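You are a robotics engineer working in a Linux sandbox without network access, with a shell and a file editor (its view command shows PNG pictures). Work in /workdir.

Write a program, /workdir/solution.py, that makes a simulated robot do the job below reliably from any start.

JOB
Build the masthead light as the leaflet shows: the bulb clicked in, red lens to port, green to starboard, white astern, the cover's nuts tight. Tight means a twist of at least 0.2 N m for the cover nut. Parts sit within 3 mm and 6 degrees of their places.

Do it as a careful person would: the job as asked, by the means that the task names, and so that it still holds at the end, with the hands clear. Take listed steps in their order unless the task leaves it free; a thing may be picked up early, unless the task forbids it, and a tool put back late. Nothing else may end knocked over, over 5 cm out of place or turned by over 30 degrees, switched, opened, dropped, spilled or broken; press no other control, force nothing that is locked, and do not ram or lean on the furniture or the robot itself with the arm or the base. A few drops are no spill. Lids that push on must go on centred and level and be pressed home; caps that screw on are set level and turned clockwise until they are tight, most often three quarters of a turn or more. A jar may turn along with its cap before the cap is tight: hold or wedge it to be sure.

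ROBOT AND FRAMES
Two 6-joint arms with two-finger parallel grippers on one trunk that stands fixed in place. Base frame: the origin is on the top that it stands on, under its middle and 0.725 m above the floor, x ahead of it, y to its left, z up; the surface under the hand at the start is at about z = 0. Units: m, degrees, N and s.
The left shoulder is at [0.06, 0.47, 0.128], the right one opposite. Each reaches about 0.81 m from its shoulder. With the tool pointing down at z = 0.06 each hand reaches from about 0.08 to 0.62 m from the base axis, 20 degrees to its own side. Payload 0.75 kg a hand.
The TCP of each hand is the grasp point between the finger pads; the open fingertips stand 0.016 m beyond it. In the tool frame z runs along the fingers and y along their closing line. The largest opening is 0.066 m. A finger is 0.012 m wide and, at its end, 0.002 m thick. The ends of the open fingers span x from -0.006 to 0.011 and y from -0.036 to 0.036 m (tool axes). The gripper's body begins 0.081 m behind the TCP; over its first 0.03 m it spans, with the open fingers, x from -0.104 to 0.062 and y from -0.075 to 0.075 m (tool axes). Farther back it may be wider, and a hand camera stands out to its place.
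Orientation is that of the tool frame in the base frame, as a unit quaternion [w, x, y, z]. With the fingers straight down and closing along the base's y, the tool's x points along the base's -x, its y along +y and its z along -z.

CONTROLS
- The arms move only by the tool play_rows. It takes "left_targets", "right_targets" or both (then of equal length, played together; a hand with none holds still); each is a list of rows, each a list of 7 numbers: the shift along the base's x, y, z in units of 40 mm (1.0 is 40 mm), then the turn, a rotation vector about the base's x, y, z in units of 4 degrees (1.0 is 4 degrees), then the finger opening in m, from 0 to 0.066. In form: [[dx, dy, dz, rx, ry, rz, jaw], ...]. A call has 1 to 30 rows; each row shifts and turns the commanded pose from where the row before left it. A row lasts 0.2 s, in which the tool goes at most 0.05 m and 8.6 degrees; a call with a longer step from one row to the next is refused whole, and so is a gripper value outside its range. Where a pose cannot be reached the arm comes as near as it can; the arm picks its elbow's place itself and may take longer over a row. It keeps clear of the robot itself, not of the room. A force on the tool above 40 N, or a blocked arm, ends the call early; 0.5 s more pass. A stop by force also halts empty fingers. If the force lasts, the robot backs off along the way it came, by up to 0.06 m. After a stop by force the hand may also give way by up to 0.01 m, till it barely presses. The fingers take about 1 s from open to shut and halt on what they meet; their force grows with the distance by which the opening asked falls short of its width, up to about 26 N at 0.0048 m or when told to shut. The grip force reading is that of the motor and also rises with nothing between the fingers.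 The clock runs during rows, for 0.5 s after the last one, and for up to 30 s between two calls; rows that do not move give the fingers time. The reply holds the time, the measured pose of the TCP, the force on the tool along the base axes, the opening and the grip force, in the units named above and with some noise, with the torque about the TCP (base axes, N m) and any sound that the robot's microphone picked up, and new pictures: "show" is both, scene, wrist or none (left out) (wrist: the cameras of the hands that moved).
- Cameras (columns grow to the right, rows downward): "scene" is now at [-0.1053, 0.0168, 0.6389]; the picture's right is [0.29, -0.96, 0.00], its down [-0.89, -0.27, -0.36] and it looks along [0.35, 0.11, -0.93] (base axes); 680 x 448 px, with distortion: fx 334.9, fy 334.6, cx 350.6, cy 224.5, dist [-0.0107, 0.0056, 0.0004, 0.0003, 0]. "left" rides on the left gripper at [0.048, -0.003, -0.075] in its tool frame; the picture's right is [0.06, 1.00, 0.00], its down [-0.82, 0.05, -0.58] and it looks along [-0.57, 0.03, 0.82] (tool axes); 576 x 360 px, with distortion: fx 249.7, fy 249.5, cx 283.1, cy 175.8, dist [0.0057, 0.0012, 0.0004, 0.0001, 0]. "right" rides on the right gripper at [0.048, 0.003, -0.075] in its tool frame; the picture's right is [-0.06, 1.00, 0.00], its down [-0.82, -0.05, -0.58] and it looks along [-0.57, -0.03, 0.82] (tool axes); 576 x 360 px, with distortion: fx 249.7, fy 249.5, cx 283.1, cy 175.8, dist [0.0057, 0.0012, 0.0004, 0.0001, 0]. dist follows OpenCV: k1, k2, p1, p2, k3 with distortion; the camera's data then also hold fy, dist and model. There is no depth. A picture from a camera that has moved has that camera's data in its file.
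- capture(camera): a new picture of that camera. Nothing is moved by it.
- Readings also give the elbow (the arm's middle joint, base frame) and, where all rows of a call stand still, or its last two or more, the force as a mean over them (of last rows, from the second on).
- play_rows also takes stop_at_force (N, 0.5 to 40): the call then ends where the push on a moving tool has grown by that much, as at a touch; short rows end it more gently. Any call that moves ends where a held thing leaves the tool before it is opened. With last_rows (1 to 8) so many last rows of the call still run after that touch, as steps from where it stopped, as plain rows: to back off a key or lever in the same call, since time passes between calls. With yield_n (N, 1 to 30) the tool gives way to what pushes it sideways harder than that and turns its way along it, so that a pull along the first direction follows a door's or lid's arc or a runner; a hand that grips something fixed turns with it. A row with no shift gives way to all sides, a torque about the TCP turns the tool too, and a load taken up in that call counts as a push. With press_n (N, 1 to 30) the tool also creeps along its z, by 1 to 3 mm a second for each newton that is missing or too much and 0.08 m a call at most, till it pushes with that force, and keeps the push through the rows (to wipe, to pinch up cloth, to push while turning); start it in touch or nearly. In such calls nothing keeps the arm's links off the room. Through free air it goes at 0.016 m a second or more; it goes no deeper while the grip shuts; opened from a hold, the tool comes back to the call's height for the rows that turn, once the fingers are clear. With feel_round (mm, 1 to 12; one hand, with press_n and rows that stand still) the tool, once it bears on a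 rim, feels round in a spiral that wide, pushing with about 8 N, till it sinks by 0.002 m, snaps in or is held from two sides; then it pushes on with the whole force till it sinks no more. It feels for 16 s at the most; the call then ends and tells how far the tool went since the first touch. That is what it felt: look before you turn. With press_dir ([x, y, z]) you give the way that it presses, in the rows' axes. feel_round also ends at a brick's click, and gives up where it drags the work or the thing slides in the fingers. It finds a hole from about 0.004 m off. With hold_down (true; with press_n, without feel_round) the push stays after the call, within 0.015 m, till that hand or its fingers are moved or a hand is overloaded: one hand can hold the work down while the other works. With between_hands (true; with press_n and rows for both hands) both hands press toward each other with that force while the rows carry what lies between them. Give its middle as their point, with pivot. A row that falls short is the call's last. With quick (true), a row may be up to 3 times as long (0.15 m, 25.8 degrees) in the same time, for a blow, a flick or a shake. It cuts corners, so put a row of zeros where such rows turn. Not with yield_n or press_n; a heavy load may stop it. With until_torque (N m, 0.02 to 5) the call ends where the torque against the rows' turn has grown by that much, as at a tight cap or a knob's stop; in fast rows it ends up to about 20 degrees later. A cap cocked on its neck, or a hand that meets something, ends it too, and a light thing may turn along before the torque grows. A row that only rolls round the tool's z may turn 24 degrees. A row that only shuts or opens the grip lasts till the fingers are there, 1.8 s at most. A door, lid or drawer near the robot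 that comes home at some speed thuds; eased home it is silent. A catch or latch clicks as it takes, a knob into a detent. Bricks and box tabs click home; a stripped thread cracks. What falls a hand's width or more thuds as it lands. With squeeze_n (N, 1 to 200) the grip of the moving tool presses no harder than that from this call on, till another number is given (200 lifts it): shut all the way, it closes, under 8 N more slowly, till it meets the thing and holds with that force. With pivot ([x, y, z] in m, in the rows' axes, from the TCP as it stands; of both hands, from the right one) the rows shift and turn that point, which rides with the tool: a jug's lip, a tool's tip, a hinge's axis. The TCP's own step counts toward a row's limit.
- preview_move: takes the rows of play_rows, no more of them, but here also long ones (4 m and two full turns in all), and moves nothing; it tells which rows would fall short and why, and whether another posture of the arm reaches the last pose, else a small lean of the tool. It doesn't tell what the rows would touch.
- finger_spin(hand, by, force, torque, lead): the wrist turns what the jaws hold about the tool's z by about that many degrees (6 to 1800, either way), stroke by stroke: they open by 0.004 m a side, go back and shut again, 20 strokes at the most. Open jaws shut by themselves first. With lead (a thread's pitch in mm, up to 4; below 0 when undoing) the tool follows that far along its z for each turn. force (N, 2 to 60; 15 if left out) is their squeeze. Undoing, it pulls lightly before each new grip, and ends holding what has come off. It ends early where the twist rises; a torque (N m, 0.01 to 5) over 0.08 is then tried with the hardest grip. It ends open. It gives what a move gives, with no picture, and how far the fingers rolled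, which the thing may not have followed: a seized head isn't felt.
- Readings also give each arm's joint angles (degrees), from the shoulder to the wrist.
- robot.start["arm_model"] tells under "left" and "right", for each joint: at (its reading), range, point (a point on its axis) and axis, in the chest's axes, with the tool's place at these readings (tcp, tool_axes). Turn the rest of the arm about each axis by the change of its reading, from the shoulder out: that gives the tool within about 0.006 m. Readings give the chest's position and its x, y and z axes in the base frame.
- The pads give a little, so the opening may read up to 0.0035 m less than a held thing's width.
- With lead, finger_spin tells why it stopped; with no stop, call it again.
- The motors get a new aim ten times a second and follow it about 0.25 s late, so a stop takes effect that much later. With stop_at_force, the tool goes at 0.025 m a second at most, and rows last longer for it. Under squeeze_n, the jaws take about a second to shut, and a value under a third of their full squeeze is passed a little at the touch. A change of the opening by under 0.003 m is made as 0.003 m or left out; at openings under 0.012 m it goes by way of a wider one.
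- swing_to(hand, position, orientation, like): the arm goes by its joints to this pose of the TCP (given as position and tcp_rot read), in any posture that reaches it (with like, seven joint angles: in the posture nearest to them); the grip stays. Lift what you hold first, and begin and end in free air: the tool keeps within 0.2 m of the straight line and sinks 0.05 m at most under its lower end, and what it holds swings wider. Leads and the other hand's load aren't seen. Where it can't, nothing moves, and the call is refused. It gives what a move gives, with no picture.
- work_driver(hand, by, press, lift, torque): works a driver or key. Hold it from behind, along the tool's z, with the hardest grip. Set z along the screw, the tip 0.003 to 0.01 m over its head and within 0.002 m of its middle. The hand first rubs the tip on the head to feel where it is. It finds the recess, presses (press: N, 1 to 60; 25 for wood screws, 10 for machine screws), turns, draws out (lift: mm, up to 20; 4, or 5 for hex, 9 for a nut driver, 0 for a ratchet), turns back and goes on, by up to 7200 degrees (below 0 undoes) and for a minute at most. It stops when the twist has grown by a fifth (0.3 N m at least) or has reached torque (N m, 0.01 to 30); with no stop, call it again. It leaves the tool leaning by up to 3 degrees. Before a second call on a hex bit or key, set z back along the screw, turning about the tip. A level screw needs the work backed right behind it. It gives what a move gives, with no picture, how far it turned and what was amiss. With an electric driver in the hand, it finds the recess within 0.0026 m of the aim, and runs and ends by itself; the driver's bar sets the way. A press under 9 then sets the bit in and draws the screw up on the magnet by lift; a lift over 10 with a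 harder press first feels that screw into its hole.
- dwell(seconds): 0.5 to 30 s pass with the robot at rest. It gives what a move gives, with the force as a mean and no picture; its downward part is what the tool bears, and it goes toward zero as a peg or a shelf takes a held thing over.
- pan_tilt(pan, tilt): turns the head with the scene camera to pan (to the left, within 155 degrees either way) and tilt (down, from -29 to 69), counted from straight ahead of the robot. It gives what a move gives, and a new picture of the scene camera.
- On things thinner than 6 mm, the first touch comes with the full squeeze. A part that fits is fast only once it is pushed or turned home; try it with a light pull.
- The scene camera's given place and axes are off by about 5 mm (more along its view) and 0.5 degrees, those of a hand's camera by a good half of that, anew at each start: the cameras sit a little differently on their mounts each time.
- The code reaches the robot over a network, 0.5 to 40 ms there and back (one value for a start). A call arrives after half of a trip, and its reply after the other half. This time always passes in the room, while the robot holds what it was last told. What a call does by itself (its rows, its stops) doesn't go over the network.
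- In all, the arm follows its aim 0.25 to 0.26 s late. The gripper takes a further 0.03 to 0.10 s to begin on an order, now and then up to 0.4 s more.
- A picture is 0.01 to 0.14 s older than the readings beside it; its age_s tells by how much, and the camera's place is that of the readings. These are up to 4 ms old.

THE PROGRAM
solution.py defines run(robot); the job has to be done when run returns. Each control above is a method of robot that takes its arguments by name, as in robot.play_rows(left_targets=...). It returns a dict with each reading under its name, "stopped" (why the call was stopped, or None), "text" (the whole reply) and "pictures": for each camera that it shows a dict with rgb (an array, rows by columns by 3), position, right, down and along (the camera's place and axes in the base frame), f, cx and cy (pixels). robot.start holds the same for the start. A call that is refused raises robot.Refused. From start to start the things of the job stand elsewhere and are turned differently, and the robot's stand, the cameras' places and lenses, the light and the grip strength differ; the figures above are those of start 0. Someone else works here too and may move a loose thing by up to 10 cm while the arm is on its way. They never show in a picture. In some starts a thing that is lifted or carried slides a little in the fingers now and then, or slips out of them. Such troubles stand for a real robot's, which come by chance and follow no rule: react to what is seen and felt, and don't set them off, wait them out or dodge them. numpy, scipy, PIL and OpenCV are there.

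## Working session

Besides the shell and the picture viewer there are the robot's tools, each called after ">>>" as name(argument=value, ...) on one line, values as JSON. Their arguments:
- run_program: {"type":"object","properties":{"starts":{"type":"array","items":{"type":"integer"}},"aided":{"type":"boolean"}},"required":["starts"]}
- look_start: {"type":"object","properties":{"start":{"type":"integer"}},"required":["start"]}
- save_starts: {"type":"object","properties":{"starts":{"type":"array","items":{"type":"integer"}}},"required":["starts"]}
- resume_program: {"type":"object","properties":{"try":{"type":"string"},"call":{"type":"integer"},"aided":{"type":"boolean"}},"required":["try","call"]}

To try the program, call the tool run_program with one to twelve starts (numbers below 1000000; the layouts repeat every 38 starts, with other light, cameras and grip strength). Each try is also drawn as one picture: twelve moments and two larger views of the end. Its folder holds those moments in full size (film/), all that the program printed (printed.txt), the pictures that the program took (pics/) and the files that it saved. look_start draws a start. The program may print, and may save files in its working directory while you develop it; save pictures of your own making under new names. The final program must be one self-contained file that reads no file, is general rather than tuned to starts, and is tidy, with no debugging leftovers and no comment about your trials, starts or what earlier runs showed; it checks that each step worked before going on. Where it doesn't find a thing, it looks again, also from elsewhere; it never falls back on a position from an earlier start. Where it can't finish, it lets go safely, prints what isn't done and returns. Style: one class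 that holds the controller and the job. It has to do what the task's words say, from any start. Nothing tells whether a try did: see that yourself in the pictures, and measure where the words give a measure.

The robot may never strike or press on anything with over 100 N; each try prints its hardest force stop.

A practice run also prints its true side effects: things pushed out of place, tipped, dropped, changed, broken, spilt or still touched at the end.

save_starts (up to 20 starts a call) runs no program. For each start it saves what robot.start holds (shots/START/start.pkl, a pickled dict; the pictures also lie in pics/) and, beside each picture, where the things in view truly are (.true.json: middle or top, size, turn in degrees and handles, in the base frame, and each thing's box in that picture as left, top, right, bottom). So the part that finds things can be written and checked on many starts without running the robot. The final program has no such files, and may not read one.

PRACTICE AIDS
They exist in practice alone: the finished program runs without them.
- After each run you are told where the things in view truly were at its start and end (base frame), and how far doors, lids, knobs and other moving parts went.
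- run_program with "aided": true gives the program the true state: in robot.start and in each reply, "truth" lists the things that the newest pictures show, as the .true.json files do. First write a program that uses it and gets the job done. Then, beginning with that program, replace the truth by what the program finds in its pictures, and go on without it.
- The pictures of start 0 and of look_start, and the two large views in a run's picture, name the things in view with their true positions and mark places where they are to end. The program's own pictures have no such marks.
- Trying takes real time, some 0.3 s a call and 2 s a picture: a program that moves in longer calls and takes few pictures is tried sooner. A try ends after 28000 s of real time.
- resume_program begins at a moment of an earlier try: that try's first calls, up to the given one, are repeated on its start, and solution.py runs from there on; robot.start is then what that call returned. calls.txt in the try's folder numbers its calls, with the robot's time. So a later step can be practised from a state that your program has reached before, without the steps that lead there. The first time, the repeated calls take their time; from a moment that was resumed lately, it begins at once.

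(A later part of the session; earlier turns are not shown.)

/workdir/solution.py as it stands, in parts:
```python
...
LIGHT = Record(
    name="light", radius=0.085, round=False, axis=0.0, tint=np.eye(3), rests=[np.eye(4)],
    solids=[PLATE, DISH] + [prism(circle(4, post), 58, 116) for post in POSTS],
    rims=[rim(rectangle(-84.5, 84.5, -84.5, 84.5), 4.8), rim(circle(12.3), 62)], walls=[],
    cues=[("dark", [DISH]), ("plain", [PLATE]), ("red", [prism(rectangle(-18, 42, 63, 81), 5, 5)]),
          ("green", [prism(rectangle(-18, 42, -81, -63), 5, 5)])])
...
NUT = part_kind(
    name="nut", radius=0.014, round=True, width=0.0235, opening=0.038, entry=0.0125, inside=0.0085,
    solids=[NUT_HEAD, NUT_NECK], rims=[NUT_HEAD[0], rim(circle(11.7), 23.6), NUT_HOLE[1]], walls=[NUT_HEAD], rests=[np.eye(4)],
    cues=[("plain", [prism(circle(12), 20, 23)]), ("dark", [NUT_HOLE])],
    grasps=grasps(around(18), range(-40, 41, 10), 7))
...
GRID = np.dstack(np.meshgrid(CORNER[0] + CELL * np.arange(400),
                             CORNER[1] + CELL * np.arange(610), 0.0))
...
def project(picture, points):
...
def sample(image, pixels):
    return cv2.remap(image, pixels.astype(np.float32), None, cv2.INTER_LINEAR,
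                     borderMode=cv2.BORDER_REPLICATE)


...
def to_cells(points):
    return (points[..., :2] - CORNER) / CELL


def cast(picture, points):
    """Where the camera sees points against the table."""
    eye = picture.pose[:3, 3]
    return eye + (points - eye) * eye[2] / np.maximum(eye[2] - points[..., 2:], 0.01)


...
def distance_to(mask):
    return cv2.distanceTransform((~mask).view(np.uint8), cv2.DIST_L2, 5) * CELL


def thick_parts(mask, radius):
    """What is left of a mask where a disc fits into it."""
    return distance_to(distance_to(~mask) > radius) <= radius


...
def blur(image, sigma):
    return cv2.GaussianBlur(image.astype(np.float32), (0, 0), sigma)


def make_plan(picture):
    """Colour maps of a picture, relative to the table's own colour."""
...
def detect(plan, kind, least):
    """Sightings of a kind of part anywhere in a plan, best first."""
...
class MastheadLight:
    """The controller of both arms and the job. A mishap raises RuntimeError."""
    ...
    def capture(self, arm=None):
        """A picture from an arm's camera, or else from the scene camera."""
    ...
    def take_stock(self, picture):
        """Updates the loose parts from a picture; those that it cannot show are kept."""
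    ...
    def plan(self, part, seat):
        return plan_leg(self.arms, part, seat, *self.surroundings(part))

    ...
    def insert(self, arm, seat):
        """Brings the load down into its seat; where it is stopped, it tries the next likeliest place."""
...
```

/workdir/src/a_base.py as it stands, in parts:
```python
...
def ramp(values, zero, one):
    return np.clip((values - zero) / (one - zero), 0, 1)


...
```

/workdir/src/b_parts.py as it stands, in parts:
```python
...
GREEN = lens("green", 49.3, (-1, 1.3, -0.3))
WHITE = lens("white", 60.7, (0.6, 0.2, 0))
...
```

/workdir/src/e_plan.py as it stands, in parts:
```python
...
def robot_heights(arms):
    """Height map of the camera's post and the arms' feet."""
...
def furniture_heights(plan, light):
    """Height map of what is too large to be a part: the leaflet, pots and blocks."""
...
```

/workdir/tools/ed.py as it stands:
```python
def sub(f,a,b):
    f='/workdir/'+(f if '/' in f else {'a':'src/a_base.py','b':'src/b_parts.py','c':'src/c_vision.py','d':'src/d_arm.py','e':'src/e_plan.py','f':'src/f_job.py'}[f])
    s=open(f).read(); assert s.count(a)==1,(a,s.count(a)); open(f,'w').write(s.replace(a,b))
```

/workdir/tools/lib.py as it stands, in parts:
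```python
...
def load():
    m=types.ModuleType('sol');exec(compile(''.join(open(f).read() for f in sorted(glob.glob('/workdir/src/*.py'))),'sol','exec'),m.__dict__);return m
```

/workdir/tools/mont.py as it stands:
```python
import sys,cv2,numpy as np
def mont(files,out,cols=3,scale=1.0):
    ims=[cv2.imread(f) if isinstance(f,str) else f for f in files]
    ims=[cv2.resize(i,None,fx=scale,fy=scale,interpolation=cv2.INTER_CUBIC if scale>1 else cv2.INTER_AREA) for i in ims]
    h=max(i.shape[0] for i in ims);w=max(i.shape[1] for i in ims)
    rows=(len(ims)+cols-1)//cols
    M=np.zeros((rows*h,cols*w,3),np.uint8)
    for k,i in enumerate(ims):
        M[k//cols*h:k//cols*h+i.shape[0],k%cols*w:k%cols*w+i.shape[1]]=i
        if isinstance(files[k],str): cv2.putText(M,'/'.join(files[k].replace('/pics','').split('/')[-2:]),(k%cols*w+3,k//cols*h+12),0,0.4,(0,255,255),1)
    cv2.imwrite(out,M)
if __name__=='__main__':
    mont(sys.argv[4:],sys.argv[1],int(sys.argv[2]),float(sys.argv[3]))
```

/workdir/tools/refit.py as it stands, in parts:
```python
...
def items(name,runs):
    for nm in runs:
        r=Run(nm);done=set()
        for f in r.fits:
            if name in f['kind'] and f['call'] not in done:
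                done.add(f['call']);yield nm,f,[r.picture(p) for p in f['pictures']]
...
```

```bash
cd /workdir; sed -n 271,530p src/f_job.py; cat dev/dbg.py; cat tools/t_plan.py; cat tools/build.sh
```

```text
        """Measures a part on the table from close by; tells whether it is as expected."""
        picture = self.capture(arm)
        seen = locate(make_plan(picture), part.kind, part.spot, 0.02)
        fits = [(*measure([picture], part.kind, guess.pose, shift(*guess.spot),
                               doubts((3, 3, 0), (0, 0, 5 if guess.rest else 0))), guess.rest)
                for guess in (seen, part)]
        seen.pose, support, seen.rest = max(fits, key=lambda entry: entry[1])
        say('inspect', part.kind.name, 'score %.2f support %.2f rest' % (seen.score, support), seen.rest, P(seen.pose), truth(seen))  #DBG
        if support < (0.4 if seen.score > 0.35 else 0.55):
            self.loose = [other for other in self.loose if other is not part]
            self.phantoms.append(part)
            raise RuntimeError(f"the {part.kind.name} is not where it was seen")
        moved = difference(seen.pose, part.pose)
        vars(part).update(vars(seen))
        return norm(moved[:3]) < 0.008 and norm(moved[3:]) < 15 * DEG

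    # Carrying

    def surroundings(self, part):
        """The obstacles for a hand that carries a part, and free spots to set it on."""
        others = [other for other in self.loose if other is not part]
        heights = with_parts(self.fixtures, [self.light] + self.fitted + others)
        room = distance_to((heights > 0) | (self.hidden & (from_point(*part.spot) > 2 * part.kind.radius)))
        free = (room > part.kind.radius + 0.012) & (GRID[..., 0] > 0.08)
        crowding = 3 * np.maximum(part.kind.radius + 0.035 - room, 0)
        side = np.sign(self.arms[0].shoulder[1, 3])
        return widened(heights), [GRID[free][np.argmin((from_point(x, side * y) + crowding)[free]), :2]
                                  for x, y in ((0.14, 0.02), (0.16, -0.06), (0.18, 0.2), (0.36, 0.32)) if free.any()]

    def plan(self, part, seat):
        return plan_leg(self.arms, part, seat, *self.surroundings(part))

    def pick(self, kind, seat):
        """Takes up a part for the next leg of its way; returns that leg."""
        leg = min((self.plan(part, seat) for part in self.find(kind)), key=lambda leg: leg.cost - 5 * leg.part.score)
        for _ in range(4):
            say('leg', kind.name, leg.arm.side, 'cost %.2f' % leg.cost, 'grasp', P(leg.part.pose @ leg.grasp), 'stop', P(leg.stop))  #DBG
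            if np.isinf(leg.cost):
                self.phantoms.append(leg.part)
                break
            arm, part = leg.arm, leg.part
            self.call_up(arm)
            arm.jaw = kind.opening
            self.travel(arm, self.above(arm, part.pose @ leg.grasp, LOOK))
            if self.inspect(arm, part):
                self.settle(arm, shift(z=0.027) @ part.pose @ leg.grasp, 3)
                if self.inspect(arm, part):
                    self.grip(arm, part, leg.grasp)
                    return leg
            leg = self.plan(part, seat)
        raise RuntimeError(f"the {kind.name} cannot be gripped where it is")

    def grip(self, arm, part, grasp):
        self.move(arm, part.pose @ grasp, 0.005, stop_at_force=20)
        self.settle(arm, part.pose @ grasp, 2, 0.003)
        self.set_jaw(arm, 0.0)
        part.held, part.grasp = inv(self.tool(arm)) @ part.pose, grasp
        say('grip', arm.width, difference(part.held, inv(grasp)) / UNIT)  #DBG
        arm.load = part
        self.loose = [other for other in self.loose if other is not part]
        self.check_grip(arm)
        self.look_at_load(arm, doubts((1.2, 0.8, 0), 0) if part.kind.round else doubts((1.5, 0.8, 1.5), 0.7))

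    def check_grip(self, arm):
        if abs(arm.width - arm.load.kind.width) > 0.0025:
            raise RuntimeError(f"the {arm.load.kind.name} is not in the fingers")

    def look_at_load(self, arm, doubt=doubts((0, 0, 4), 0)):
        """Measures how the part sits in the fingers, where it may have slid; tells whether it could."""
        part, picture = arm.load, self.capture(arm)
        tool = picture.pose @ inv(arm.camera)
        likely, turned = (measure([picture], part.kind, tool @ part.held, tool @ shift(z=0.008), size)
                          for size in (doubt, doubts((3, 0.8, 4), (0.7, 8, 1))))
        where, support = turned if turned[1] > likely[1] + 0.2 else likely
        say('load support %.2f %.2f' % (likely[1], turned[1]), difference(inv(tool) @ where, part.held) / UNIT, P(where), truth(Record(kind=part.kind, pose=where)))  #DBG
        if support > 0.45:
            part.held = inv(tool) @ where
        return support > 0.45

    def check_load(self, arm):
        """Makes sure that the part still sits well enough in the fingers to be fitted."""
        self.check_grip(arm)
        part = arm.load
        if not self.look_at_load(arm):
            raise RuntimeError(f"the {part.kind.name} cannot be made out in the fingers")
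        slide = difference(part.held @ part.grasp, np.eye(4))
        if np.any(abs(slide) > doubts((3.5 if part.kind is NUT else 9, 4, 16), (7, 7, 12))):
            raise RuntimeError(f"the {part.kind.name} has slid in the fingers")

    def release(self, arm, opening):
        """Takes any push off the hand, opens it and keeps the fingers evenly clear of the part."""
        tool = self.tool(arm)
        self.move(arm, tool)
        self.set_jaw(arm, opening)
        arm.load = None
        self.settle(arm, tool, 4)

    def lower(self, arm, tool, height):
        """Lowers the load from a height over a pose till it bears on something; returns the height left."""
        for level in np.arange(height - 0.003, -0.009, -0.003):
            self.trim(arm, within_reach(arm, shift(z=level) @ tool, FULL_REACH))
            say('  lower', difference(self.tool(arm), tool) / UNIT, 'want %.1f' % (level / MM), self.reply[arm.side + '_ft_force'], self.reply.get('heard', ''))  #DBG
            height = self.tool(arm)[2, 3] - tool[2, 3]
            if height - level > (0.003 if self.reply[arm.side + "_ft_force"][2] > 8.5 else 0.007):
                break
        say('  bears', difference(self.tool(arm), tool)[:3] / MM, 'want %.1f' % (level / MM), self.reply[arm.side + '_ft_force'], truth(Record(kind=arm.load.kind, pose=tool)))  #DBG
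        return height

    def put_down(self, arm, where):
        part = arm.load
        self.travel(arm, self.above(arm, where @ inv(part.held), LOOK))
        height = 0.008 if self.look_at_load(arm) else 0.03
        tool = where @ inv(part.held)
        self.settle(arm, shift(z=height) @ tool, 3, 0.015)
        self.lower(arm, tool, height)
        self.release(arm, part.kind.opening)
        part.pose, part.spot = where, where[:2, 3]
        self.loose.append(part)

    def clear_hand(self, arm):
        """Lifts a hand clear and sets aside whatever it still holds."""
        part = arm.load
        if part and (arm.width < 0.0015 or norm(difference(self.tool(arm) @ part.held, part.pose)[:3]) < 0.005):
            self.release(arm, part.kind.opening)
        self.rise(arm)
        if arm.load:
            obstacles, spots = self.surroundings(part)
            stops = np.array([part.pose] + [shift(*spot) @ about_z(yaw) @ part.kind.rests[part.rest]
                                            for spot in spots for yaw in around(12)])
            self.put_down(arm, stops[grasp_costs(arm, part.kind, stops @ inv(part.held), obstacles).argmin()])

    # Fitting

    def is_caught(self, arm):
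        """Rocks the load sideways; tells whether it is held from both sides."""
        middle, places = self.tool(arm), []
        across = about_z(bearing_of(arm, middle[:3, 3]))[:3, 1]
        for way in (0.004, -0.004, 0):
            self.move(arm, shift(*way * across) @ middle, 0.002, push=2)
            places.append(self.tool(arm)[:3, 3] @ across)
            say('  rock', difference(self.tool(arm), middle)[:3] / MM, self.reply[arm.side + '_ft_force'])  #DBG
        return places[0] - places[1] < 0.005

    def insert(self, arm, seat):
        """Brings the load down into its seat; where it is stopped, it tries the next likeliest place."""
        part = arm.load
        over = seat @ shift(part.kind.berth, 0, 0.123 - seat[2, 3])
        self.travel(arm, self.above(arm, over @ inv(part.held), CRUISE))
        self.check_load(arm)
        self.settle(arm, over @ inv(part.held), 3, 0.015)
        chances = np.exp(-norm(SEARCH, axis=1) / (1.3 * MM))
        for _ in range(20):
            self.check_load(arm)
            tool = shift(*SEARCH[chances.argmax()]) @ seat @ inv(part.held)
            self.settle(arm, shift(z=part.kind.entry) @ tool, step=0.006)
            say('  entry', SEARCH[chances.argmax()] / MM, truth(Record(kind=part.kind, pose=seat)))  #DBG
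            if self.lower(arm, tool, part.kind.entry) < part.kind.inside and (part.kind is not NUT or self.is_caught(arm)):
                return
            touched = difference(self.tool(arm) @ part.held, seat)[:2]
            chances *= 1 - 0.75 * np.exp(-(norm(SEARCH - touched, axis=1) / MM) ** 2)
            self.move(arm, within_reach(arm, shift(z=0.004) @ self.tool(arm), FULL_REACH))
        raise RuntimeError(f"the {part.kind.name} does not go in")

    def press_home(self, arm):
        """Presses the load down harder and harder till it clicks."""
        for force in range(8, 30, 3):
            self.move(arm, shift(z=-MM) @ self.tool(arm), push=force)
            say('  press', force, P(self.tool(arm) @ arm.load.held), self.reply[arm.side + '_ft_force'], self.reply.get('heard', ''))  #DBG
            if self.reply.get("heard"):
                return
        raise RuntimeError(f"the {arm.load.kind.name} does not click in")

    def roll(self, arm, angle, rate=23 * DEG, **options):
        """Turns the wrist to an angle, clockwise seen from above."""
        turn = angle - arm.signs[5] * arm.joints[5]
        shares = np.linspace(0, 1, int(abs(turn) / rate) + 2)[1:]
        return self.play(arm, [arm.command @ about_z(share * turn) for share in np.r_[shares, 1]], **options)

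    def screw(self, arm, seat):
        """Runs the held nut down its stud in long strokes, then tightens it."""
        height, turned = arm.load.held[2, 3], 0.0
        while turned < 9 * 2 * np.pi:
            before = arm.joints[5]
            free = self.roll(arm, STROKE, until_torque=0.08)
            turned += abs(arm.joints[5] - before)
            say('  stroke %.0f' % (turned / DEG), (self.tool(arm)[:3, 3] - seat[:3, 3]) / MM, self.reply[arm.side + '_ft_torque'], arm.width, self.reply['stopped'], truth(Record(kind=NUT, pose=seat)))  #DBG
            self.move(arm, self.tool(arm))
            self.set_jaw(arm, 0.034)
            arm.load = None
            if not free:
                self.take_command(arm)
            self.roll(arm, -STROKE if free else 0)
            left = max(0.006 - turned / (2 * np.pi) * MM, 0) if free else 0
            self.settle(arm, pointing_down(arm, seat[:3, 3] + (height + left) * UP, -STROKE if free else 0), 2)
            if not free:
                break
            self.set_jaw(arm, 0.0)
        self.note(self.robot.finger_spin(hand=arm.side, by=200, force=30, torque=0.3, lead=1.0))
        say('  spin', self.reply['text'].split('head pan')[1], (self.tool(arm)[:3, 3] - seat[:3, 3]) / MM, truth(Record(kind=NUT, pose=seat)))  #DBG
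        arm.jaw = NUT.opening
        self.take_command(arm, 0.02)

    def fit_part(self, kind, seat):
        arm = self.arms[0]
        if kind.round:
            aligned = pointing_down(arm, seat[:3, 3], -STROKE if kind is NUT else 0) @ arm.load.held
            seat = shift(*seat[:3, 3]) @ about_z(np.arctan2(aligned[1, 0], aligned[0, 0]))
        self.insert(arm, seat)
        if kind is BULB:
            self.press_home(arm)
        elif kind is NUT:
            self.screw(arm, seat)
        else:
            self.check_load(arm)
        if arm.load:
            self.release(arm, kind.width + 0.018)
        self.rise(arm, 0.16)
        self.set_jaw(arm, 0.05)
        where, support = measure([self.capture(arm)], kind, seat, seat, doubts((2, 2, 0), 0))
        say('seated support %.2f' % support, difference(where, seat) / UNIT, truth(Record(kind=kind, pose=where)))  #DBG
        self.fitted.append(Record(kind=kind, pose=seat))

    def do_step(self, kind, seat):
        for _ in range(10):
            try:
                for arm in self.arms:
                    self.clear_hand(arm)
                leg = self.pick(kind, seat)
                if leg.stop is None:
                    return self.fit_part(kind, seat)
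                self.put_down(leg.arm, leg.stop)
            except RuntimeError as mishap:
                print(f"{kind.name}: {mishap}")
                mishaps(mishap)  #DBG
        raise RuntimeError(f"the {kind.name} could not be fitted")

    def run(self):
        try:
            self.prepare()
            for kind, seat in STEPS:
                self.do_step(kind, self.light.pose @ seat)
            print("The masthead light is built.")
        except (RuntimeError, self.robot.Refused) as reason:
            print(f"Stopped: {reason}. Not done:", ", ".join(kind.name for kind, _ in STEPS[len(self.fitted):]))
        for arm in self.arms:
            with suppress(RuntimeError):
                self.clear_hand(arm)
            with suppress(RuntimeError):
                self.park(arm)


def run(robot):
    MastheadLight(robot).run()


# ---- development only
import pickle, time, traceback
np.set_printoptions(precision=2, suppress=True, linewidth=250)
UNIT = np.repeat([MM, DEG], 3)
D = Record(calls=0, reply={}, lines=[], fits=[], log=[], job=None, clock=0, truth=[], pictures={})
def slim(p): return {k: (Record(camera=v.camera, side=v.side) if k == 'arm' and v else v) for k, v in vars(p).items() if k != 'image'}
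def P(T):
    if T is None: return None
    return '(%.1f %.1f %.1f y%.1f t%.1f)' % (*T[:3, 3] / MM, np.arctan2(T[1, 0], T[0, 0]) / DEG, tilt(T) / DEG)
def say(*a):
    D.lines.append('%4d %5.0f ' % (D.calls, D.clock) + ' '.join(str(x) for x in a))
    with open('trace.txt', 'a') as f: f.write(D.lines[-1] + '\n')
def truth(part):
    c = [t for t in D.truth if t['name'].endswith(part.kind.name)]
    if not c: return 'T none'
    t = min(c, key=lambda t: norm(np.array(t['centre']) - part.pose[:3, 3]))
    return 'T %s y%s t%s foot %s' % ([round(v * 1e3) for v in t['centre']], t['yaw'], t['tilt'], t['foot_top_z'][0])
def show(pictures, kind, where, result, pivot, doubt, span):
    D.fits.append(dict(call=D.calls, kind=kind.name, where=where, result=result, pivot=pivot, doubt=doubt, span=span, truth=D.truth,
                       pictures=[slim(p) for p in pictures]))
MAX_MISHAPS = 3
def mishaps(m):
    say('MISHAP', m, [(t['name'], t['centre'], t['yaw'], t['tilt']) for t in D.truth if t['tilt'] > 8 and 'leaf' not in t['name']]); D.bad = getattr(D, 'bad', 0) + 1
    if D.bad >= MAX_MISHAPS: raise KeyError('enough')
class Spy:
    def __init__(self, robot): self.r = robot; self.start = robot.start; self.Refused = robot.Refused
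    def __getattr__(self, name):
        def call(**kw):
            r = getattr(self.r, name)(**kw); D.calls += 1; D.clock = r.get('clock', D.clock); D.truth = r.get('truth', [])
            D.log.append((name, kw, {k: ({c: {a: b for a, b in p.items() if a != 'rgb'} for c, p in v.items()} if k == 'pictures' else v) for k, v in r.items()}))
            if r.get('heard'): say('HEARD', r['heard'])
            if r.get('stopped') and 'until_torque' not in kw: say('STOPPED', r['stopped'][:150])
            return r
        return call
def run(robot):
    job = MastheadLight(Spy(robot))
    try: job.run()
    except Exception as e: say(traceback.format_exc()[-1500:] if "enough" not in str(e) else "enough"); print(repr(e)[:100])
    finally:
        say('cpu', time.process_time())
        pickle.dump(dict(start=robot.start, log=D.log, fits=D.fits, pics={k: slim(p) for k, p in D.pictures.items()}, light=job.light and job.light.pose, head=job.head,
                         arms=[{k: v for k, v in vars(a).items() if k != 'load'} for a in job.arms]), open('dbg.pkl', 'wb'))
import sys,json,pickle,time,os;sys.path.insert(0,'/workdir');sys.path.insert(0,'/workdir/tools')
import solution as S;from solution import *
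S.say=lambda *a:None
ims=[]
for s in map(int,sys.argv[1:]):
    st=pickle.load(open(f'shots/{s}/start.pkl','rb'));tr=json.load(open(f'shots/{s}/pics/000_scene.true.json'))['things']
    j=MastheadLight(Record(start=st,capture=lambda camera:st));t0=time.time();p=j.capture();j.light=detect(make_plan(p),LIGHT,.4)[0];j.take_stock(p);o='%d %.1fs'%(s,time.time()-t0);t0=time.time()
    H=with_parts(j.fixtures,[j.light]+j.loose);ims.append(cv2.applyColorMap((np.sqrt(H.clip(0,.3)/.3)*255).astype(np.uint8),cv2.COLORMAP_TURBO).transpose(1,0,2)[::-1,::-1].copy())
    for k,seat in STEPS:
        F=[f for f in j.loose if f.kind is k];o+=' |'+k.name[0]
        if not F:o+=' MISS';continue
        f=F[0];d=min([norm(f.spot-t['centre'][:2]) for t in tr if t['name'].endswith(k.name)]+[1]);leg=j.plan(f,j.light.pose@seat)
        o+=' %.2f%s%s %s%.1f'%(f.score,'L'*f.rest,' FALSE%s'%(f.spot*100).round() if d>.04 else '',leg.arm.side[0],leg.cost)
        l=180-tilt(f.pose@leg.grasp)/DEG
        if l>1:o+='/%.0f'%l
        j.loose=[x for x in j.loose if x is not f];j.fitted.append(Record(kind=k,pose=j.light.pose@seat))
    print(o,'%.1fs'%(time.time()-t0))
from mont import mont
mont(ims[:6],'view/m.png',3,1)
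#!/bin/bash
cd /workdir
if [ "$1" = final ]; then cat src/*.py | grep -v '#DBG' > solution.py; else cat src/*.py dev/dbg.py > solution.py; fi
python -m py_compile solution.py && wc -l solution.py
```

```bash
cd /workdir; tools/build.sh; cat > tools/t_det.py <<'E'
import sys,json,pickle,time,os;sys.path.insert(0,'/workdir');sys.path.insert(0,'/workdir/tools')
import solution as S;from solution import *
from mont import mont
ims=[]
name=sys.argv[1]
for s in map(int,sys.argv[2:]):
    S.say=lambda *a:print('   ',*a) if name in a[1] else None
    st=pickle.load(open(f'shots/{s}/start.pkl','rb'));tr=json.load(open(f'shots/{s}/pics/000_scene.true.json'))['things']
    print(s,[(t['name'],np.round(np.array(t['centre'])*1e3).tolist(),t['yaw'],t['tilt']) for t in tr if name in t['name']])
    j=MastheadLight(Record(start=st,capture=lambda camera:st));p=j.capture();plan=make_plan(p);j.light=detect(plan,LIGHT,.4)[0];j.take_stock(p)
    im=sample(p.image-12,project(p,GRID)).clip(0,255).astype(np.uint8)[...,::-1].copy()
    for t in [t for t in tr if t['name'].endswith(name) or t['name'].endswith(name+' lens')][:3]:
        c=to_cells(cast(p,np.array(t['centre'])))
        big=cv2.resize(im,None,fx=3,fy=3,interpolation=cv2.INTER_CUBIC)
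        for m,col in ((j.fixtures>0,(0,0,255)),(j.hidden,(0,255,255))):
            cs,_=cv2.findContours(cv2.resize(m.astype(np.uint8),None,fx=3,fy=3,interpolation=cv2.INTER_NEAREST),cv2.RETR_LIST,cv2.CHAIN_APPROX_NONE);cv2.drawContours(big,cs,-1,col,1)
        ims.append(cv2.getRectSubPix(big,(300,300),c*3).transpose(1,0,2)[::-1,::-1].copy());cv2.putText(ims[-1],str(s),(5,20),0,.6,(255,0,255),2)
mont(ims,'view/m.png',5,1)
E
python tools/t_det.py white 8 25 30 33 37
```

```text
1299 solution.py
8 [('white lens', [287.0, 314.0, 25.0], 43.0, 0)]
    stock white lens []
25 [('white lens', [304.0, 314.0, 25.0], 36.0, 0)]
    stock white lens []
30 [('white lens', [438.0, -94.0, 25.0], -14.0, 0)]
    stock white lens []
33 [('white lens', [408.0, 189.0, 25.0], 30.0, 0)]
    stock white lens []
37 [('white lens', [497.0, 85.0, 25.0], 31.0, 0)]
    stock white lens []
```

View /workdir/view/m.png

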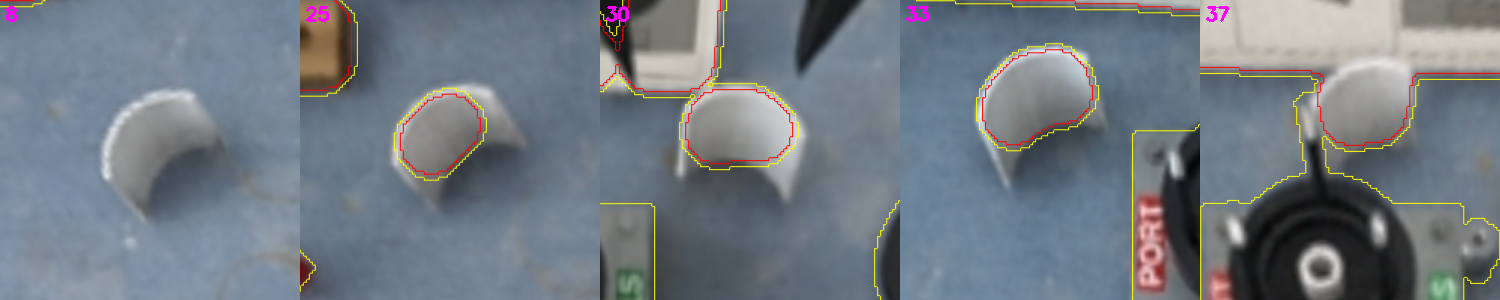

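```bash
cd /workdir; python - <<'E'
import json,collections
c=collections.defaultdict(list)
for s in range(40):
    for t in json.load(open(f'shots/{s}/pics/000_scene.true.json'))['things']:
        c[t['name']].append((s,t.get('size')))
for k,v in c.items():print(k,len(v),v[:4])
print(json.load(open(f'shots/6/pics/000_scene.true.json'))['things'][0])
E
cat > /tmp/t.py <<'E'
import sys,json,pickle,time,os;sys.path.insert(0,'/workdir');sys.path.insert(0,'/workdir/tools')
import solution as S;from solution import *
from mont import mont
ims=[]
for s in (30,8,37,6,25,14,3,20):
    st=pickle.load(open(f'shots/{s}/start.pkl','rb'))
    ims.append(st['pictures']['scene']['rgb'][...,::-1].copy())
mont(ims,'view/m.png',4,.7)
E
python /tmp/t.py
```

```text
red lens 40 [(0, [0.018, 0.067, 0.05]), (1, [0.018, 0.067, 0.05]), (2, [0.018, 0.067, 0.05]), (3, [0.018, 0.067, 0.05])]
green lens 40 [(0, [0.018, 0.067, 0.05]), (1, [0.018, 0.067, 0.05]), (2, [0.018, 0.067, 0.05]), (3, [0.018, 0.067, 0.05])]
white lens 40 [(0, [0.024, 0.077, 0.05]), (1, [0.024, 0.077, 0.05]), (2, [0.024, 0.077, 0.05]), (3, [0.024, 0.077, 0.05])]
light cover 40 [(0, [0.114, 0.114, 0.019]), (1, [0.114, 0.114, 0.019]), (2, [0.114, 0.114, 0.019]), (3, [0.114, 0.114, 0.019])]
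led bulb 40 [(0, [0.021, 0.021, 0.044]), (1, [0.021, 0.021, 0.044]), (2, [0.021, 0.021, 0.044]), (3, [0.021, 0.021, 0.044])]
cover nut 120 [(0, [0.025, 0.025, 0.023]), (0, [0.025, 0.025, 0.023]), (0, [0.025, 0.025, 0.023]), (1, [0.025, 0.025, 0.023])]
leaflet 58 [(0, [0.42, 0.193, 0.265]), (0, [0.42, 0.193, 0.265]), (1, [0.42, 0.193, 0.265]), (2, [0.42, 0.193, 0.265])]
bulb block 40 [(0, [0.05, 0.05, 0.014]), (1, [0.05, 0.05, 0.014]), (2, [0.05, 0.05, 0.014]), (3, [0.05, 0.05, 0.014])]
catch pot 34 [(0, [0.15, 0.15, 0.085]), (1, [0.15, 0.15, 0.085]), (2, [0.15, 0.15, 0.085]), (4, [0.15, 0.15, 0.085])]
liner cup 35 [(0, [0.056, 0.055, 0.066]), (1, [0.056, 0.055, 0.066]), (2, [0.056, 0.055, 0.066]), (3, [0.056, 0.055, 0.066])]
pot lid 8 [(0, [0.148, 0.148, 0.033]), (12, [0.148, 0.148, 0.033]), (19, [0.148, 0.148, 0.033]), (20, [0.148, 0.148, 0.033])]
rim seal 14 [(1, [0.142, 0.142, 0.014]), (5, [0.142, 0.142, 0.014]), (7, [0.142, 0.142, 0.014]), (8, [0.142, 0.142, 0.014])]
{'name': 'red lens', 'centre': [0.133, 0.084, 0.025], 'size': [0.018, 0.067, 0.05], 'yaw': -174.0, 'tilt': 0, 'foot_top_z': [0.0, 0.05], 'box': [293, 219, 325, 235]}
```

View /workdir/view/m.png

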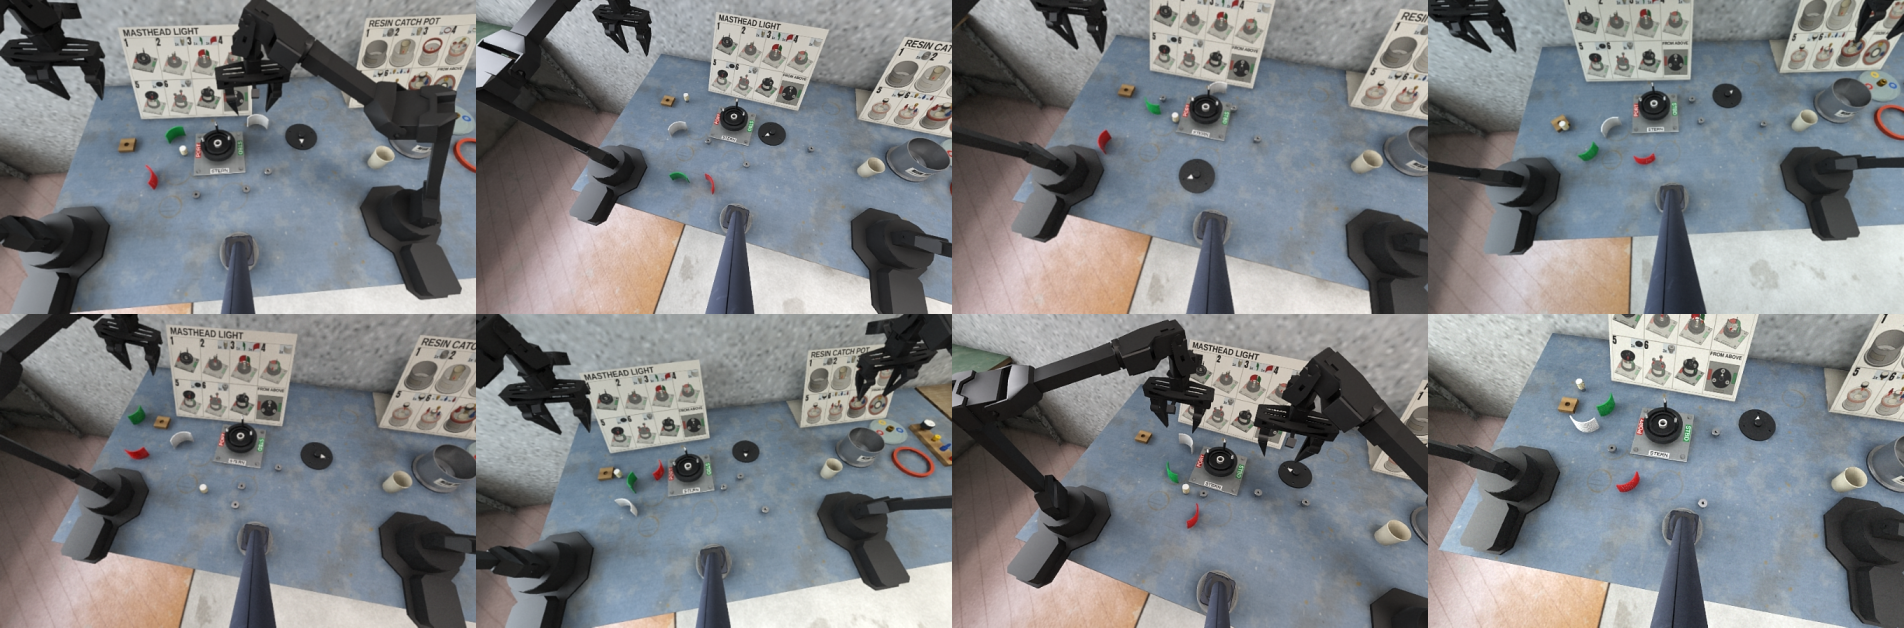

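```bash
cd /workdir; python - <<'E'
import sys;sys.path.insert(0,'tools')
from ed import sub
sub('e','''    clutter = thick_parts(unknown, 0.021) & ~backdrop
    wooden = blur(plan.maps["warm"], 3) > 0.45
    return np.maximum(slope, clutter * np.where(distance_to(wooden) < 0.01, 0.015, 0.085))''',
'''    unknown &= ~backdrop
    warmth = blur(plan.maps["warm"], 3)
    clutter = thick_parts(unknown, 0.03) | thick_parts(unknown & (distance_to(warmth > 0.38) < 0.01), 0.021)
    return np.maximum(slope, clutter * np.where(distance_to(warmth > 0.6) < 0.025, 0.015, 0.085))''')
sub('b','''cues=[("white", brim), ("plain", wall)]''','''cues=[("plain", wall), ("white", brim)]''')
sub('c','''[:25 if kind is NUT else 12 if kind.radius > 0.05 else 4]''','''[:25 if kind is NUT else 12]''')
E
tools/build.sh; python tools/t_det.py white 8 25 30 33 37; python - <<'E'
import sys,json,pickle,time,os;sys.path.insert(0,'/workdir');sys.path.insert(0,'/workdir/tools')
import solution as S;from solution import *
import collections
R=collections.defaultdict(list)
for s in range(40):
    st=pickle.load(open(f'shots/{s}/start.pkl','rb'));tr=json.load(open(f'shots/{s}/pics/000_scene.true.json'))['things']
    j=MastheadLight(Record(start=st,capture=lambda camera:st));p=j.capture();plan=make_plan(p)
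    w=blur(plan.maps['warm'],3)
    for t in tr:
        if t['name'] in('liner cup','bulb block','white lens','led bulb'):
            c=to_cells(cast(p,np.array(t['centre'])))
            R[t['name']].append(cv2.getRectSubPix(w,(15,15),c).max())
for k,v in R.items():print(k,np.sort(v))
E
```

```text
1300 solution.py
8 [('white lens', [287.0, 314.0, 25.0], 43.0, 0)]
    stock white lens [(0.63, 0, [292.0, 318.0]), (0.58, 0, [274.0, -426.0])]
25 [('white lens', [304.0, 314.0, 25.0], 36.0, 0)]
    stock white lens [(0.7, 0, [316.0, 318.0]), (0.53, 0, [260.0, -394.0])]
30 [('white lens', [438.0, -94.0, 25.0], -14.0, 0)]
    stock white lens [(0.63, 0, [454.0, -94.0]), (0.54, 0, [254.0, -440.0])]
33 [('white lens', [408.0, 189.0, 25.0], 30.0, 0)]
    stock white lens [(0.73, 0, [444.0, 200.0]), (0.55, 0, [266.0, -458.0])]
37 [('white lens', [497.0, 85.0, 25.0], 31.0, 0)]
    stock white lens [(0.55, 0, [282.0, -426.0])]
white lens [0.13 0.16 0.17 0.19 0.19 0.2  0.21 0.21 0.21 0.21 0.21 0.22 0.22 0.22 0.22 0.22 0.22 0.23 0.23 0.23 0.23 0.23 0.23 0.23 0.23 0.23 0.23 0.24 0.24 0.24 0.24 0.24 0.25 0.25 0.25 0.25 0.26 0.26 0.26 0.26]
led bulb [0.15 0.27 0.29 0.3  0.3  0.31 0.32 0.33 0.33 0.33 0.34 0.34 0.35 0.35 0.35 0.35 0.35 0.36 0.36 0.36 0.36 0.37 0.37 0.37 0.37 0.37 0.37 0.38 0.38 0.38 0.38 0.39 0.39 0.39 0.4  0.4  0.4  0.4  0.42 0.58]
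bulb block [0.73 0.78 0.88 0.88 0.88 0.88 0.89 0.89 0.9  0.9  0.9  0.9  0.91 0.91 0.91 0.92 0.92 0.92 0.92 0.92 0.93 0.93 0.93 0.93 0.93 0.94 0.94 0.94 0.94 0.94 0.95 0.95 0.95 0.96 0.96 0.97 0.97 0.97 0.97 0.97]
liner cup [0.34 0.34 0.37 0.42 0.42 0.42 0.43 0.44 0.45 0.45 0.45 0.46 0.46 0.47 0.47 0.47 0.47 0.48 0.48 0.48 0.48 0.48 0.48 0.49 0.49 0.49 0.5  0.5  0.5  0.5  0.5  0.5  0.51 0.51 0.53]
```

```bash
cd /workdir; python - <<'E'
import sys;sys.path.insert(0,'tools')
from ed import sub
sub('e','''    unknown &= ~backdrop
    warmth = blur(plan.maps["warm"], 3)
    clutter = thick_parts(unknown, 0.03) | thick_parts(unknown & (distance_to(warmth > 0.38) < 0.01), 0.021)
    return np.maximum(slope, clutter * np.where(distance_to(warmth > 0.6) < 0.025, 0.015, 0.085))''',
'''    wood = distance_to(thick_parts(unknown & (plan.maps["warm"] > 0.65), 0.006))
    pots = thick_parts(unknown & ~backdrop & (wood > 0.01), radius)
    return np.maximum.reduce([slope, 0.085 * pots, 0.015 * (wood < 0.003)])''')
sub('e','''def furniture_heights(plan, light):
    """Height map of what is too large to be a part: the leaflet, pots and blocks."""''','''def furniture_heights(plan, light, radius):
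    """Height map of the leaflet, of wooden blocks and of pots that are wider than a radius."""''')
sub('f','''            if kind is GREEN:
                fixtures = np.maximum(robot, furniture_heights(plan, self.light))
''','''            if kind is GREEN or kind is WHITE:
                fixtures = np.maximum(fixtures, furniture_heights(plan, self.light, 0.03 if kind is GREEN else 0.021))
''')
sub('f','''        robot = robot_heights(self.arms)
''','''        fixtures = robot_heights(self.arms)
''')
sub('b','''cues=[("plain", wall), ("white", brim)]''','''cues=[("grey", wall), ("white", brim)]''')
sub('c','''"plain": plain, "bright"''','''"plain": plain, "grey": plain * ramp(warm, 0.4, 0.3), "bright"''')
E
tools/build.sh; (python tools/t_plan.py $(seq 0 19) > /tmp/a.txt &  python tools/t_plan.py $(seq 20 39) > /tmp/b.txt; wait); cat /tmp/a.txt /tmp/b.txt
```

```text
1299 solution.py
0 7.7s |b 0.73 l0.0 |r 0.86 l0.3 |g 0.84 l0.1 |w 0.69 l0.1 |c 0.87 r2.1 |n 0.86 r2.0 |n 0.85 r2.0 |n 0.81 l0.2 1.3s
1 9.7s |b 0.63 l0.2 |r 0.86 l0.0 |g 0.76 l0.1 |w 0.68 l0.1 |c 0.88 r2.1 |n 0.87 l0.0 |n 0.84 l0.0 |n 0.81 l0.0 1.0s
2 7.5s |b 0.57 l0.0 |r 0.85 l2.2 |g 0.80 l0.1 |w 0.73 l0.1 |c 0.89 r2.1 |n 0.89 r2.0 |n 0.86 l0.0 |n 0.72 r3.5/10 1.4s
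3 8.1s |b 0.76 l0.0 |r 0.82 l0.1 |g 0.76 l0.1 |w 0.61 l0.1 |c 0.92 r2.1 |n 0.87 r2.0 |n 0.86 l0.2 |n 0.85 l0.2 1.0s
4 7.8s |b 0.78 l0.0 |r 0.86 l0.1 |g 0.83 l0.1 |w 0.72 l0.1 |c 0.93 r2.1 |n 0.89 l0.0 |n 0.85 r2.0 |n 0.84 l0.0 1.1s
5 7.6s |b 0.71 l0.0 |r 0.86 l0.1 |g 0.79 l2.7 |w 0.72 l0.1 |c 0.92 l0.1 |n 0.86 l0.0 |n 0.84 r2.0 |n 0.79 r2.0 1.1s
6 7.5s |b MISS |r 0.86 r2.2 |g 0.81 l0.1 |w 0.72 l0.1 |c 0.88 r2.1 |n 0.80 r2.0 |n 0.80 r2.0 |n 0.78 r2.0 1.7s
7 7.7s |b 0.71 l0.0 |r 0.85 l0.3 |g 0.75 l0.1 |w 0.67 l0.0 |c 0.91 r2.1 |n 0.86 l0.0 |n 0.73 l3.7/20 |n 0.67 r2.2 1.6s
8 7.1s |b 0.72 l0.0 |r 0.83 l2.3 |g 0.83 l0.1 |w 0.63 l0.1 |c 0.91 r2.1 |n 0.84 l0.0 |n 0.80 r2.0 |n 0.74 l0.3 1.1s
9 8.8s |b 0.78L l3.9/30 |r 0.85 l0.1 |g 0.79 l0.1 |w 0.68 l0.1 |c 0.92 r2.1 |n 0.88 l0.0 |n 0.88 l0.0 |n 0.85 l0.0 1.0s
10 7.8s |b 0.80 l0.0 |r 0.87 r2.2 |g 0.82 l0.1 |w 0.78 l0.1 |c 0.93 r2.1 |n 0.90 r2.2 |n 0.85 r2.0 |n 0.85 r2.0 1.9s
11 7.6s |b 0.68 l0.0 |r 0.85 l0.1 |g 0.77 l0.1 |w 0.65 l0.1 |c 0.91 r2.1 |n 0.88 l0.0 |n 0.82 r2.3 |n 0.79 l1.0 0.9s
12 7.2s |b 0.77 l0.0 |r 0.86 l0.1 |g 0.84 l0.1 |w 0.73 l0.3 |c 0.90 r2.1 |n 0.93 r2.6/10 |n 0.89 r2.0 |n 0.89 l0.1 1.2s
13 6.8s |b 0.81 l0.0 |r 0.83 l0.1 |g 0.83 l0.1 |w 0.76 l0.1 |c 0.91 r2.2 |n 0.86 r2.0 |n 0.85 l0.1 |n 0.78 l0.5 0.9s
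14 7.3s |b 0.77 l0.1 |r 0.85 l2.7 |g 0.78 l0.1 |w 0.69 l0.1 |c 0.89 r2.2 |n 0.86 r2.0 |n 0.82 r2.0 |n 0.82 l0.3 1.3s
15 6.1s |b 0.75 l0.0 |r 0.86 l2.2 |g 0.77 l0.3 |w 0.72 l0.1 |c 0.91 l0.2 |n 0.90 r2.0 |n 0.89 r2.0 |n 0.85 r2.0 1.2s
16 7.6s |b 0.77 l0.0 |r 0.87 l0.1 |g 0.80 l0.1 |w 0.76 l0.1 |c 0.88 r2.2 |n 0.88 l0.0 |n 0.86 r2.1 |n 0.78 r2.0 1.2s
17 7.1s |b 0.62 l0.0 |r 0.85 l0.1 |g 0.82 l0.1 |w 0.70 l0.1 |c 0.89 r2.1 |n 0.77 l0.0 |n 0.75 r2.2 |n 0.65 linf/40 1.1s
18 6.8s |b 0.79 l0.0 |r 0.86 l0.1 |g 0.81 l0.1 |w 0.71 l0.3 |c 0.90 r2.2 |n 0.89 l0.0 |n 0.86 l0.0 |n 0.79 r2.0 1.0s
19 6.8s |b 0.78 l0.0 |r 0.85 l3.1/10 |g 0.79 l0.1 |w 0.77 l0.1 |c 0.91 l0.2 |n 0.91 l0.0 |n 0.89 l0.0 |n 0.84 l3.7/20 0.8s
20 8.5s |b 0.77 l0.0 |r 0.86 l0.1 |g 0.81 l0.1 |w 0.75 l0.1 |c 0.87 r2.1 |n 0.91 l2.9/20 |n 0.87 l0.0 |n 0.86 l0.4 1.1s
21 7.3s |b 0.67 l0.0 |r 0.86 l2.5 |g 0.81 l0.1 |w 0.65 l1.0 |c 0.90 r2.1 |n 0.88 l0.0 |n 0.80 l0.0 |n 0.63 l0.0 0.9s
22 7.9s |b 0.76 l0.2 |r 0.85 l0.1 |g 0.81 l0.1 |w 0.75 l2.5 |c 0.88 l0.4 |n 0.88 l0.2 |n 0.87 l0.0 |n 0.87 l0.0 0.6s
23 7.2s |b 0.77 l0.0 |r 0.83 l0.3 |g 0.75 l0.1 |w 0.75 l0.1 |c 0.89 r2.1 |n 0.85 r2.2 |n 0.85 r2.0 |n 0.84 r2.7/10 1.5s
24 7.3s |b 0.68 l0.0 |r 0.86 l0.2 |g 0.82 l0.1 |w 0.69 l0.3 |c 0.91 r2.8 |n 0.91 r2.0 |n 0.86 l0.2 |n 0.85 l0.0 1.0s
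25 8.0s |b 0.69 l0.0 |r 0.87 l0.3 |g 0.81 l0.1 |w 0.70 l0.1 |c 0.89 r2.1 |n 0.90 l0.1 |n 0.84 l0.0 |n 0.82 l0.0 0.8s
26 7.8s |b 0.73 l0.0 |r 0.83 l0.1 |g 0.83 l0.1 |w 0.69 l0.0 |c 0.90 r2.1 |n 0.87 r2.0 |n 0.86 l0.0 |n 0.84 l0.0 1.0s
27 8.4s |b 0.75 l0.0 |r 0.87 l0.1 |g 0.80 l0.1 |w 0.73 l0.3 |c 0.91 r2.2 |n 0.90 r2.0 |n 0.85 r2.3 |n 0.82 r2.2 1.5s
28 7.7s |b 0.76 l0.1 |r 0.87 l0.0 |g 0.82 l0.1 |w 0.74 l0.0 |c 0.92 r2.2 |n 0.86 l0.2 |n 0.77 r2.0 |n MISS 0.9s
29 6.9s |b 0.72 l0.0 |r 0.85 l0.0 |g 0.82 l0.1 |w 0.73 l0.1 |c 0.92 l0.1 |n 0.89 r2.0 |n 0.87 r2.0 |n 0.84 r2.0 1.3s
30 8.1s |b 0.72 l0.0 |r 0.86 l0.1 |g 0.78 l0.1 |w 0.63 r2.5 |c 0.90 r2.2 |n 0.85 l0.0 |n 0.82 r2.0 |n 0.81 l0.0 1.2s
31 7.0s |b 0.75 l0.0 |r 0.86 l0.1 |g 0.81 l0.1 |w 0.72 l0.1 |c 0.90 r2.1 |n 0.87 r2.0 |n 0.78 l0.0 |n 0.77 l0.0 0.9s
32 7.2s |b 0.65 l0.0 |r 0.86 l2.2 |g 0.75 l0.2 |w 0.57 FALSE[ 25. -41.] r3.7/10 |c 0.89 r2.1 |n 0.86 l0.0 |n 0.84 l0.9 |n 0.83 r2.0 1.2s
33 6.9s |b 0.74 l0.0 |r 0.83 l0.1 |g 0.77 l0.1 |w 0.73 l0.1 |c 0.92 r2.2 |n 0.91 l0.0 |n 0.89 r2.6/10 |n 0.76 l0.0 0.9s
34 6.8s |b 0.62L l8.1/30 |r 0.86 l2.2 |g 0.79 l0.1 |w 0.53 l0.1 |c 0.90 l0.1 |n 0.86 r2.9 |n 0.82 r2.0 |n 0.80 r2.0 1.5s
35 6.6s |b 0.72 l0.0 |r 0.86 l0.1 |g 0.82 l0.1 |w 0.64 l0.1 |c 0.89 r2.5 |n 0.89 l0.0 |n 0.86 l0.0 |n 0.76 r2.0 0.9s
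36 7.2s |b 0.80L l6.2 |r 0.83 l0.3 |g 0.77 l0.1 |w 0.71 l0.1 |c 0.87 r2.1 |n 0.87 r2.0 |n 0.75 r3.1 |n 0.65 r3.7/40 1.7s
37 7.4s |b 0.76 l0.0 |r 0.86 l2.7 |g 0.78 l0.1 |w 0.51 FALSE[ 28. -43.] r3.4 |c 0.91 l0.1 |n 0.81 r2.0 |n 0.75 r3.6/20 |n 0.69 l0.0 1.2s
38 7.1s |b 0.76 l0.0 |r 0.86 l0.3 |g 0.84 l0.1 |w 0.75 l0.1 |c 0.86 r2.1 |n 0.86 r2.0 |n 0.85 l0.2 |n 0.85 r2.0 1.1s
39 7.8s |b 0.71 l0.2 |r 0.86 l0.1 |g 0.77 l0.1 |w 0.74 l0.1 |c 0.91 r2.1 |n 0.90 l0.0 |n 0.89 l0.0 |n 0.87 l0.0 1.0s
```

```bash
cd /workdir; sed -i 's/^name=sys.argv\[1\]$//; s/^for s in map(int,sys.argv\[2:\]):/for s,name in [(int(a.split(":")[0]),a.split(":")[1]) for a in sys.argv[1:]]:/' tools/t_det.py; python tools/t_det.py 32:white 34:white 37:white 6:bulb 34:bulb 36:bulb 17:nut 28:nut 36:nut
```

```text
32 [('white lens', [91.0, 101.0, 25.0], -62.0, 0)]
    stock white lens [(0.57, 0, [254.0, -406.0])]
34 [('white lens', [182.0, -13.0, 25.0], -110.0, 0)]
    stock white lens [(0.53, 0, [178.0, -18.0]), (0.52, 0, [256.0, -436.0])]
37 [('white lens', [497.0, 85.0, 25.0], 31.0, 0)]
    stock white lens [(0.51, 0, [282.0, -426.0])]
6 [('led bulb', [271.0, 369.0, 22.0], -177.0, 0), ('bulb block', [295.0, 396.0, 7.0], -53.0, 0)]
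    stock bulb []
34 [('led bulb', [452.0, 75.0, 22.0], -35.0, 0), ('bulb block', [378.0, 370.0, 7.0], -90.0, 0)]
    stock bulb [(0.62, 1, [470.0, 84.0])]
36 [('led bulb', [396.0, 176.0, 10.0], 0.0, 90), ('bulb block', [428.0, 370.0, 7.0], -90.0, 0)]
    stock bulb [(0.8, 1, [404.0, 182.0])]
17 [('cover nut', [429.0, 35.0, 12.0], 41.0, 0), ('cover nut', [231.0, -67.0, 12.0], 15.0, 0), ('cover nut', [362.0, -81.0, 12.0], 125.0, 0)]
    stock nut [(0.77, 0, [222.0, -70.0]), (0.75, 0, [354.0, -82.0]), (0.65, 0, [418.0, 32.0])]
28 [('cover nut', [389.0, -119.0, 12.0], -68.0, 0), ('cover nut', [196.0, 83.0, 12.0], -102.0, 0), ('cover nut', [236.0, -28.0, 12.0], -160.0, 0)]
    stock nut [(0.86, 0, [204.0, 84.0]), (0.77, 0, [396.0, -114.0])]
36 [('cover nut', [447.0, -53.0, 12.0], 114.0, 0), ('cover nut', [505.0, 6.0, 12.0], 37.0, 0), ('cover nut', [141.0, -131.0, 12.0], -102.0, 0)]
    stock nut [(0.87, 0, [148.0, -136.0]), (0.75, 0, [456.0, -56.0]), (0.65, 0, [512.0, 4.0]), (0.53, 0, [606.0, 448.0])]
```

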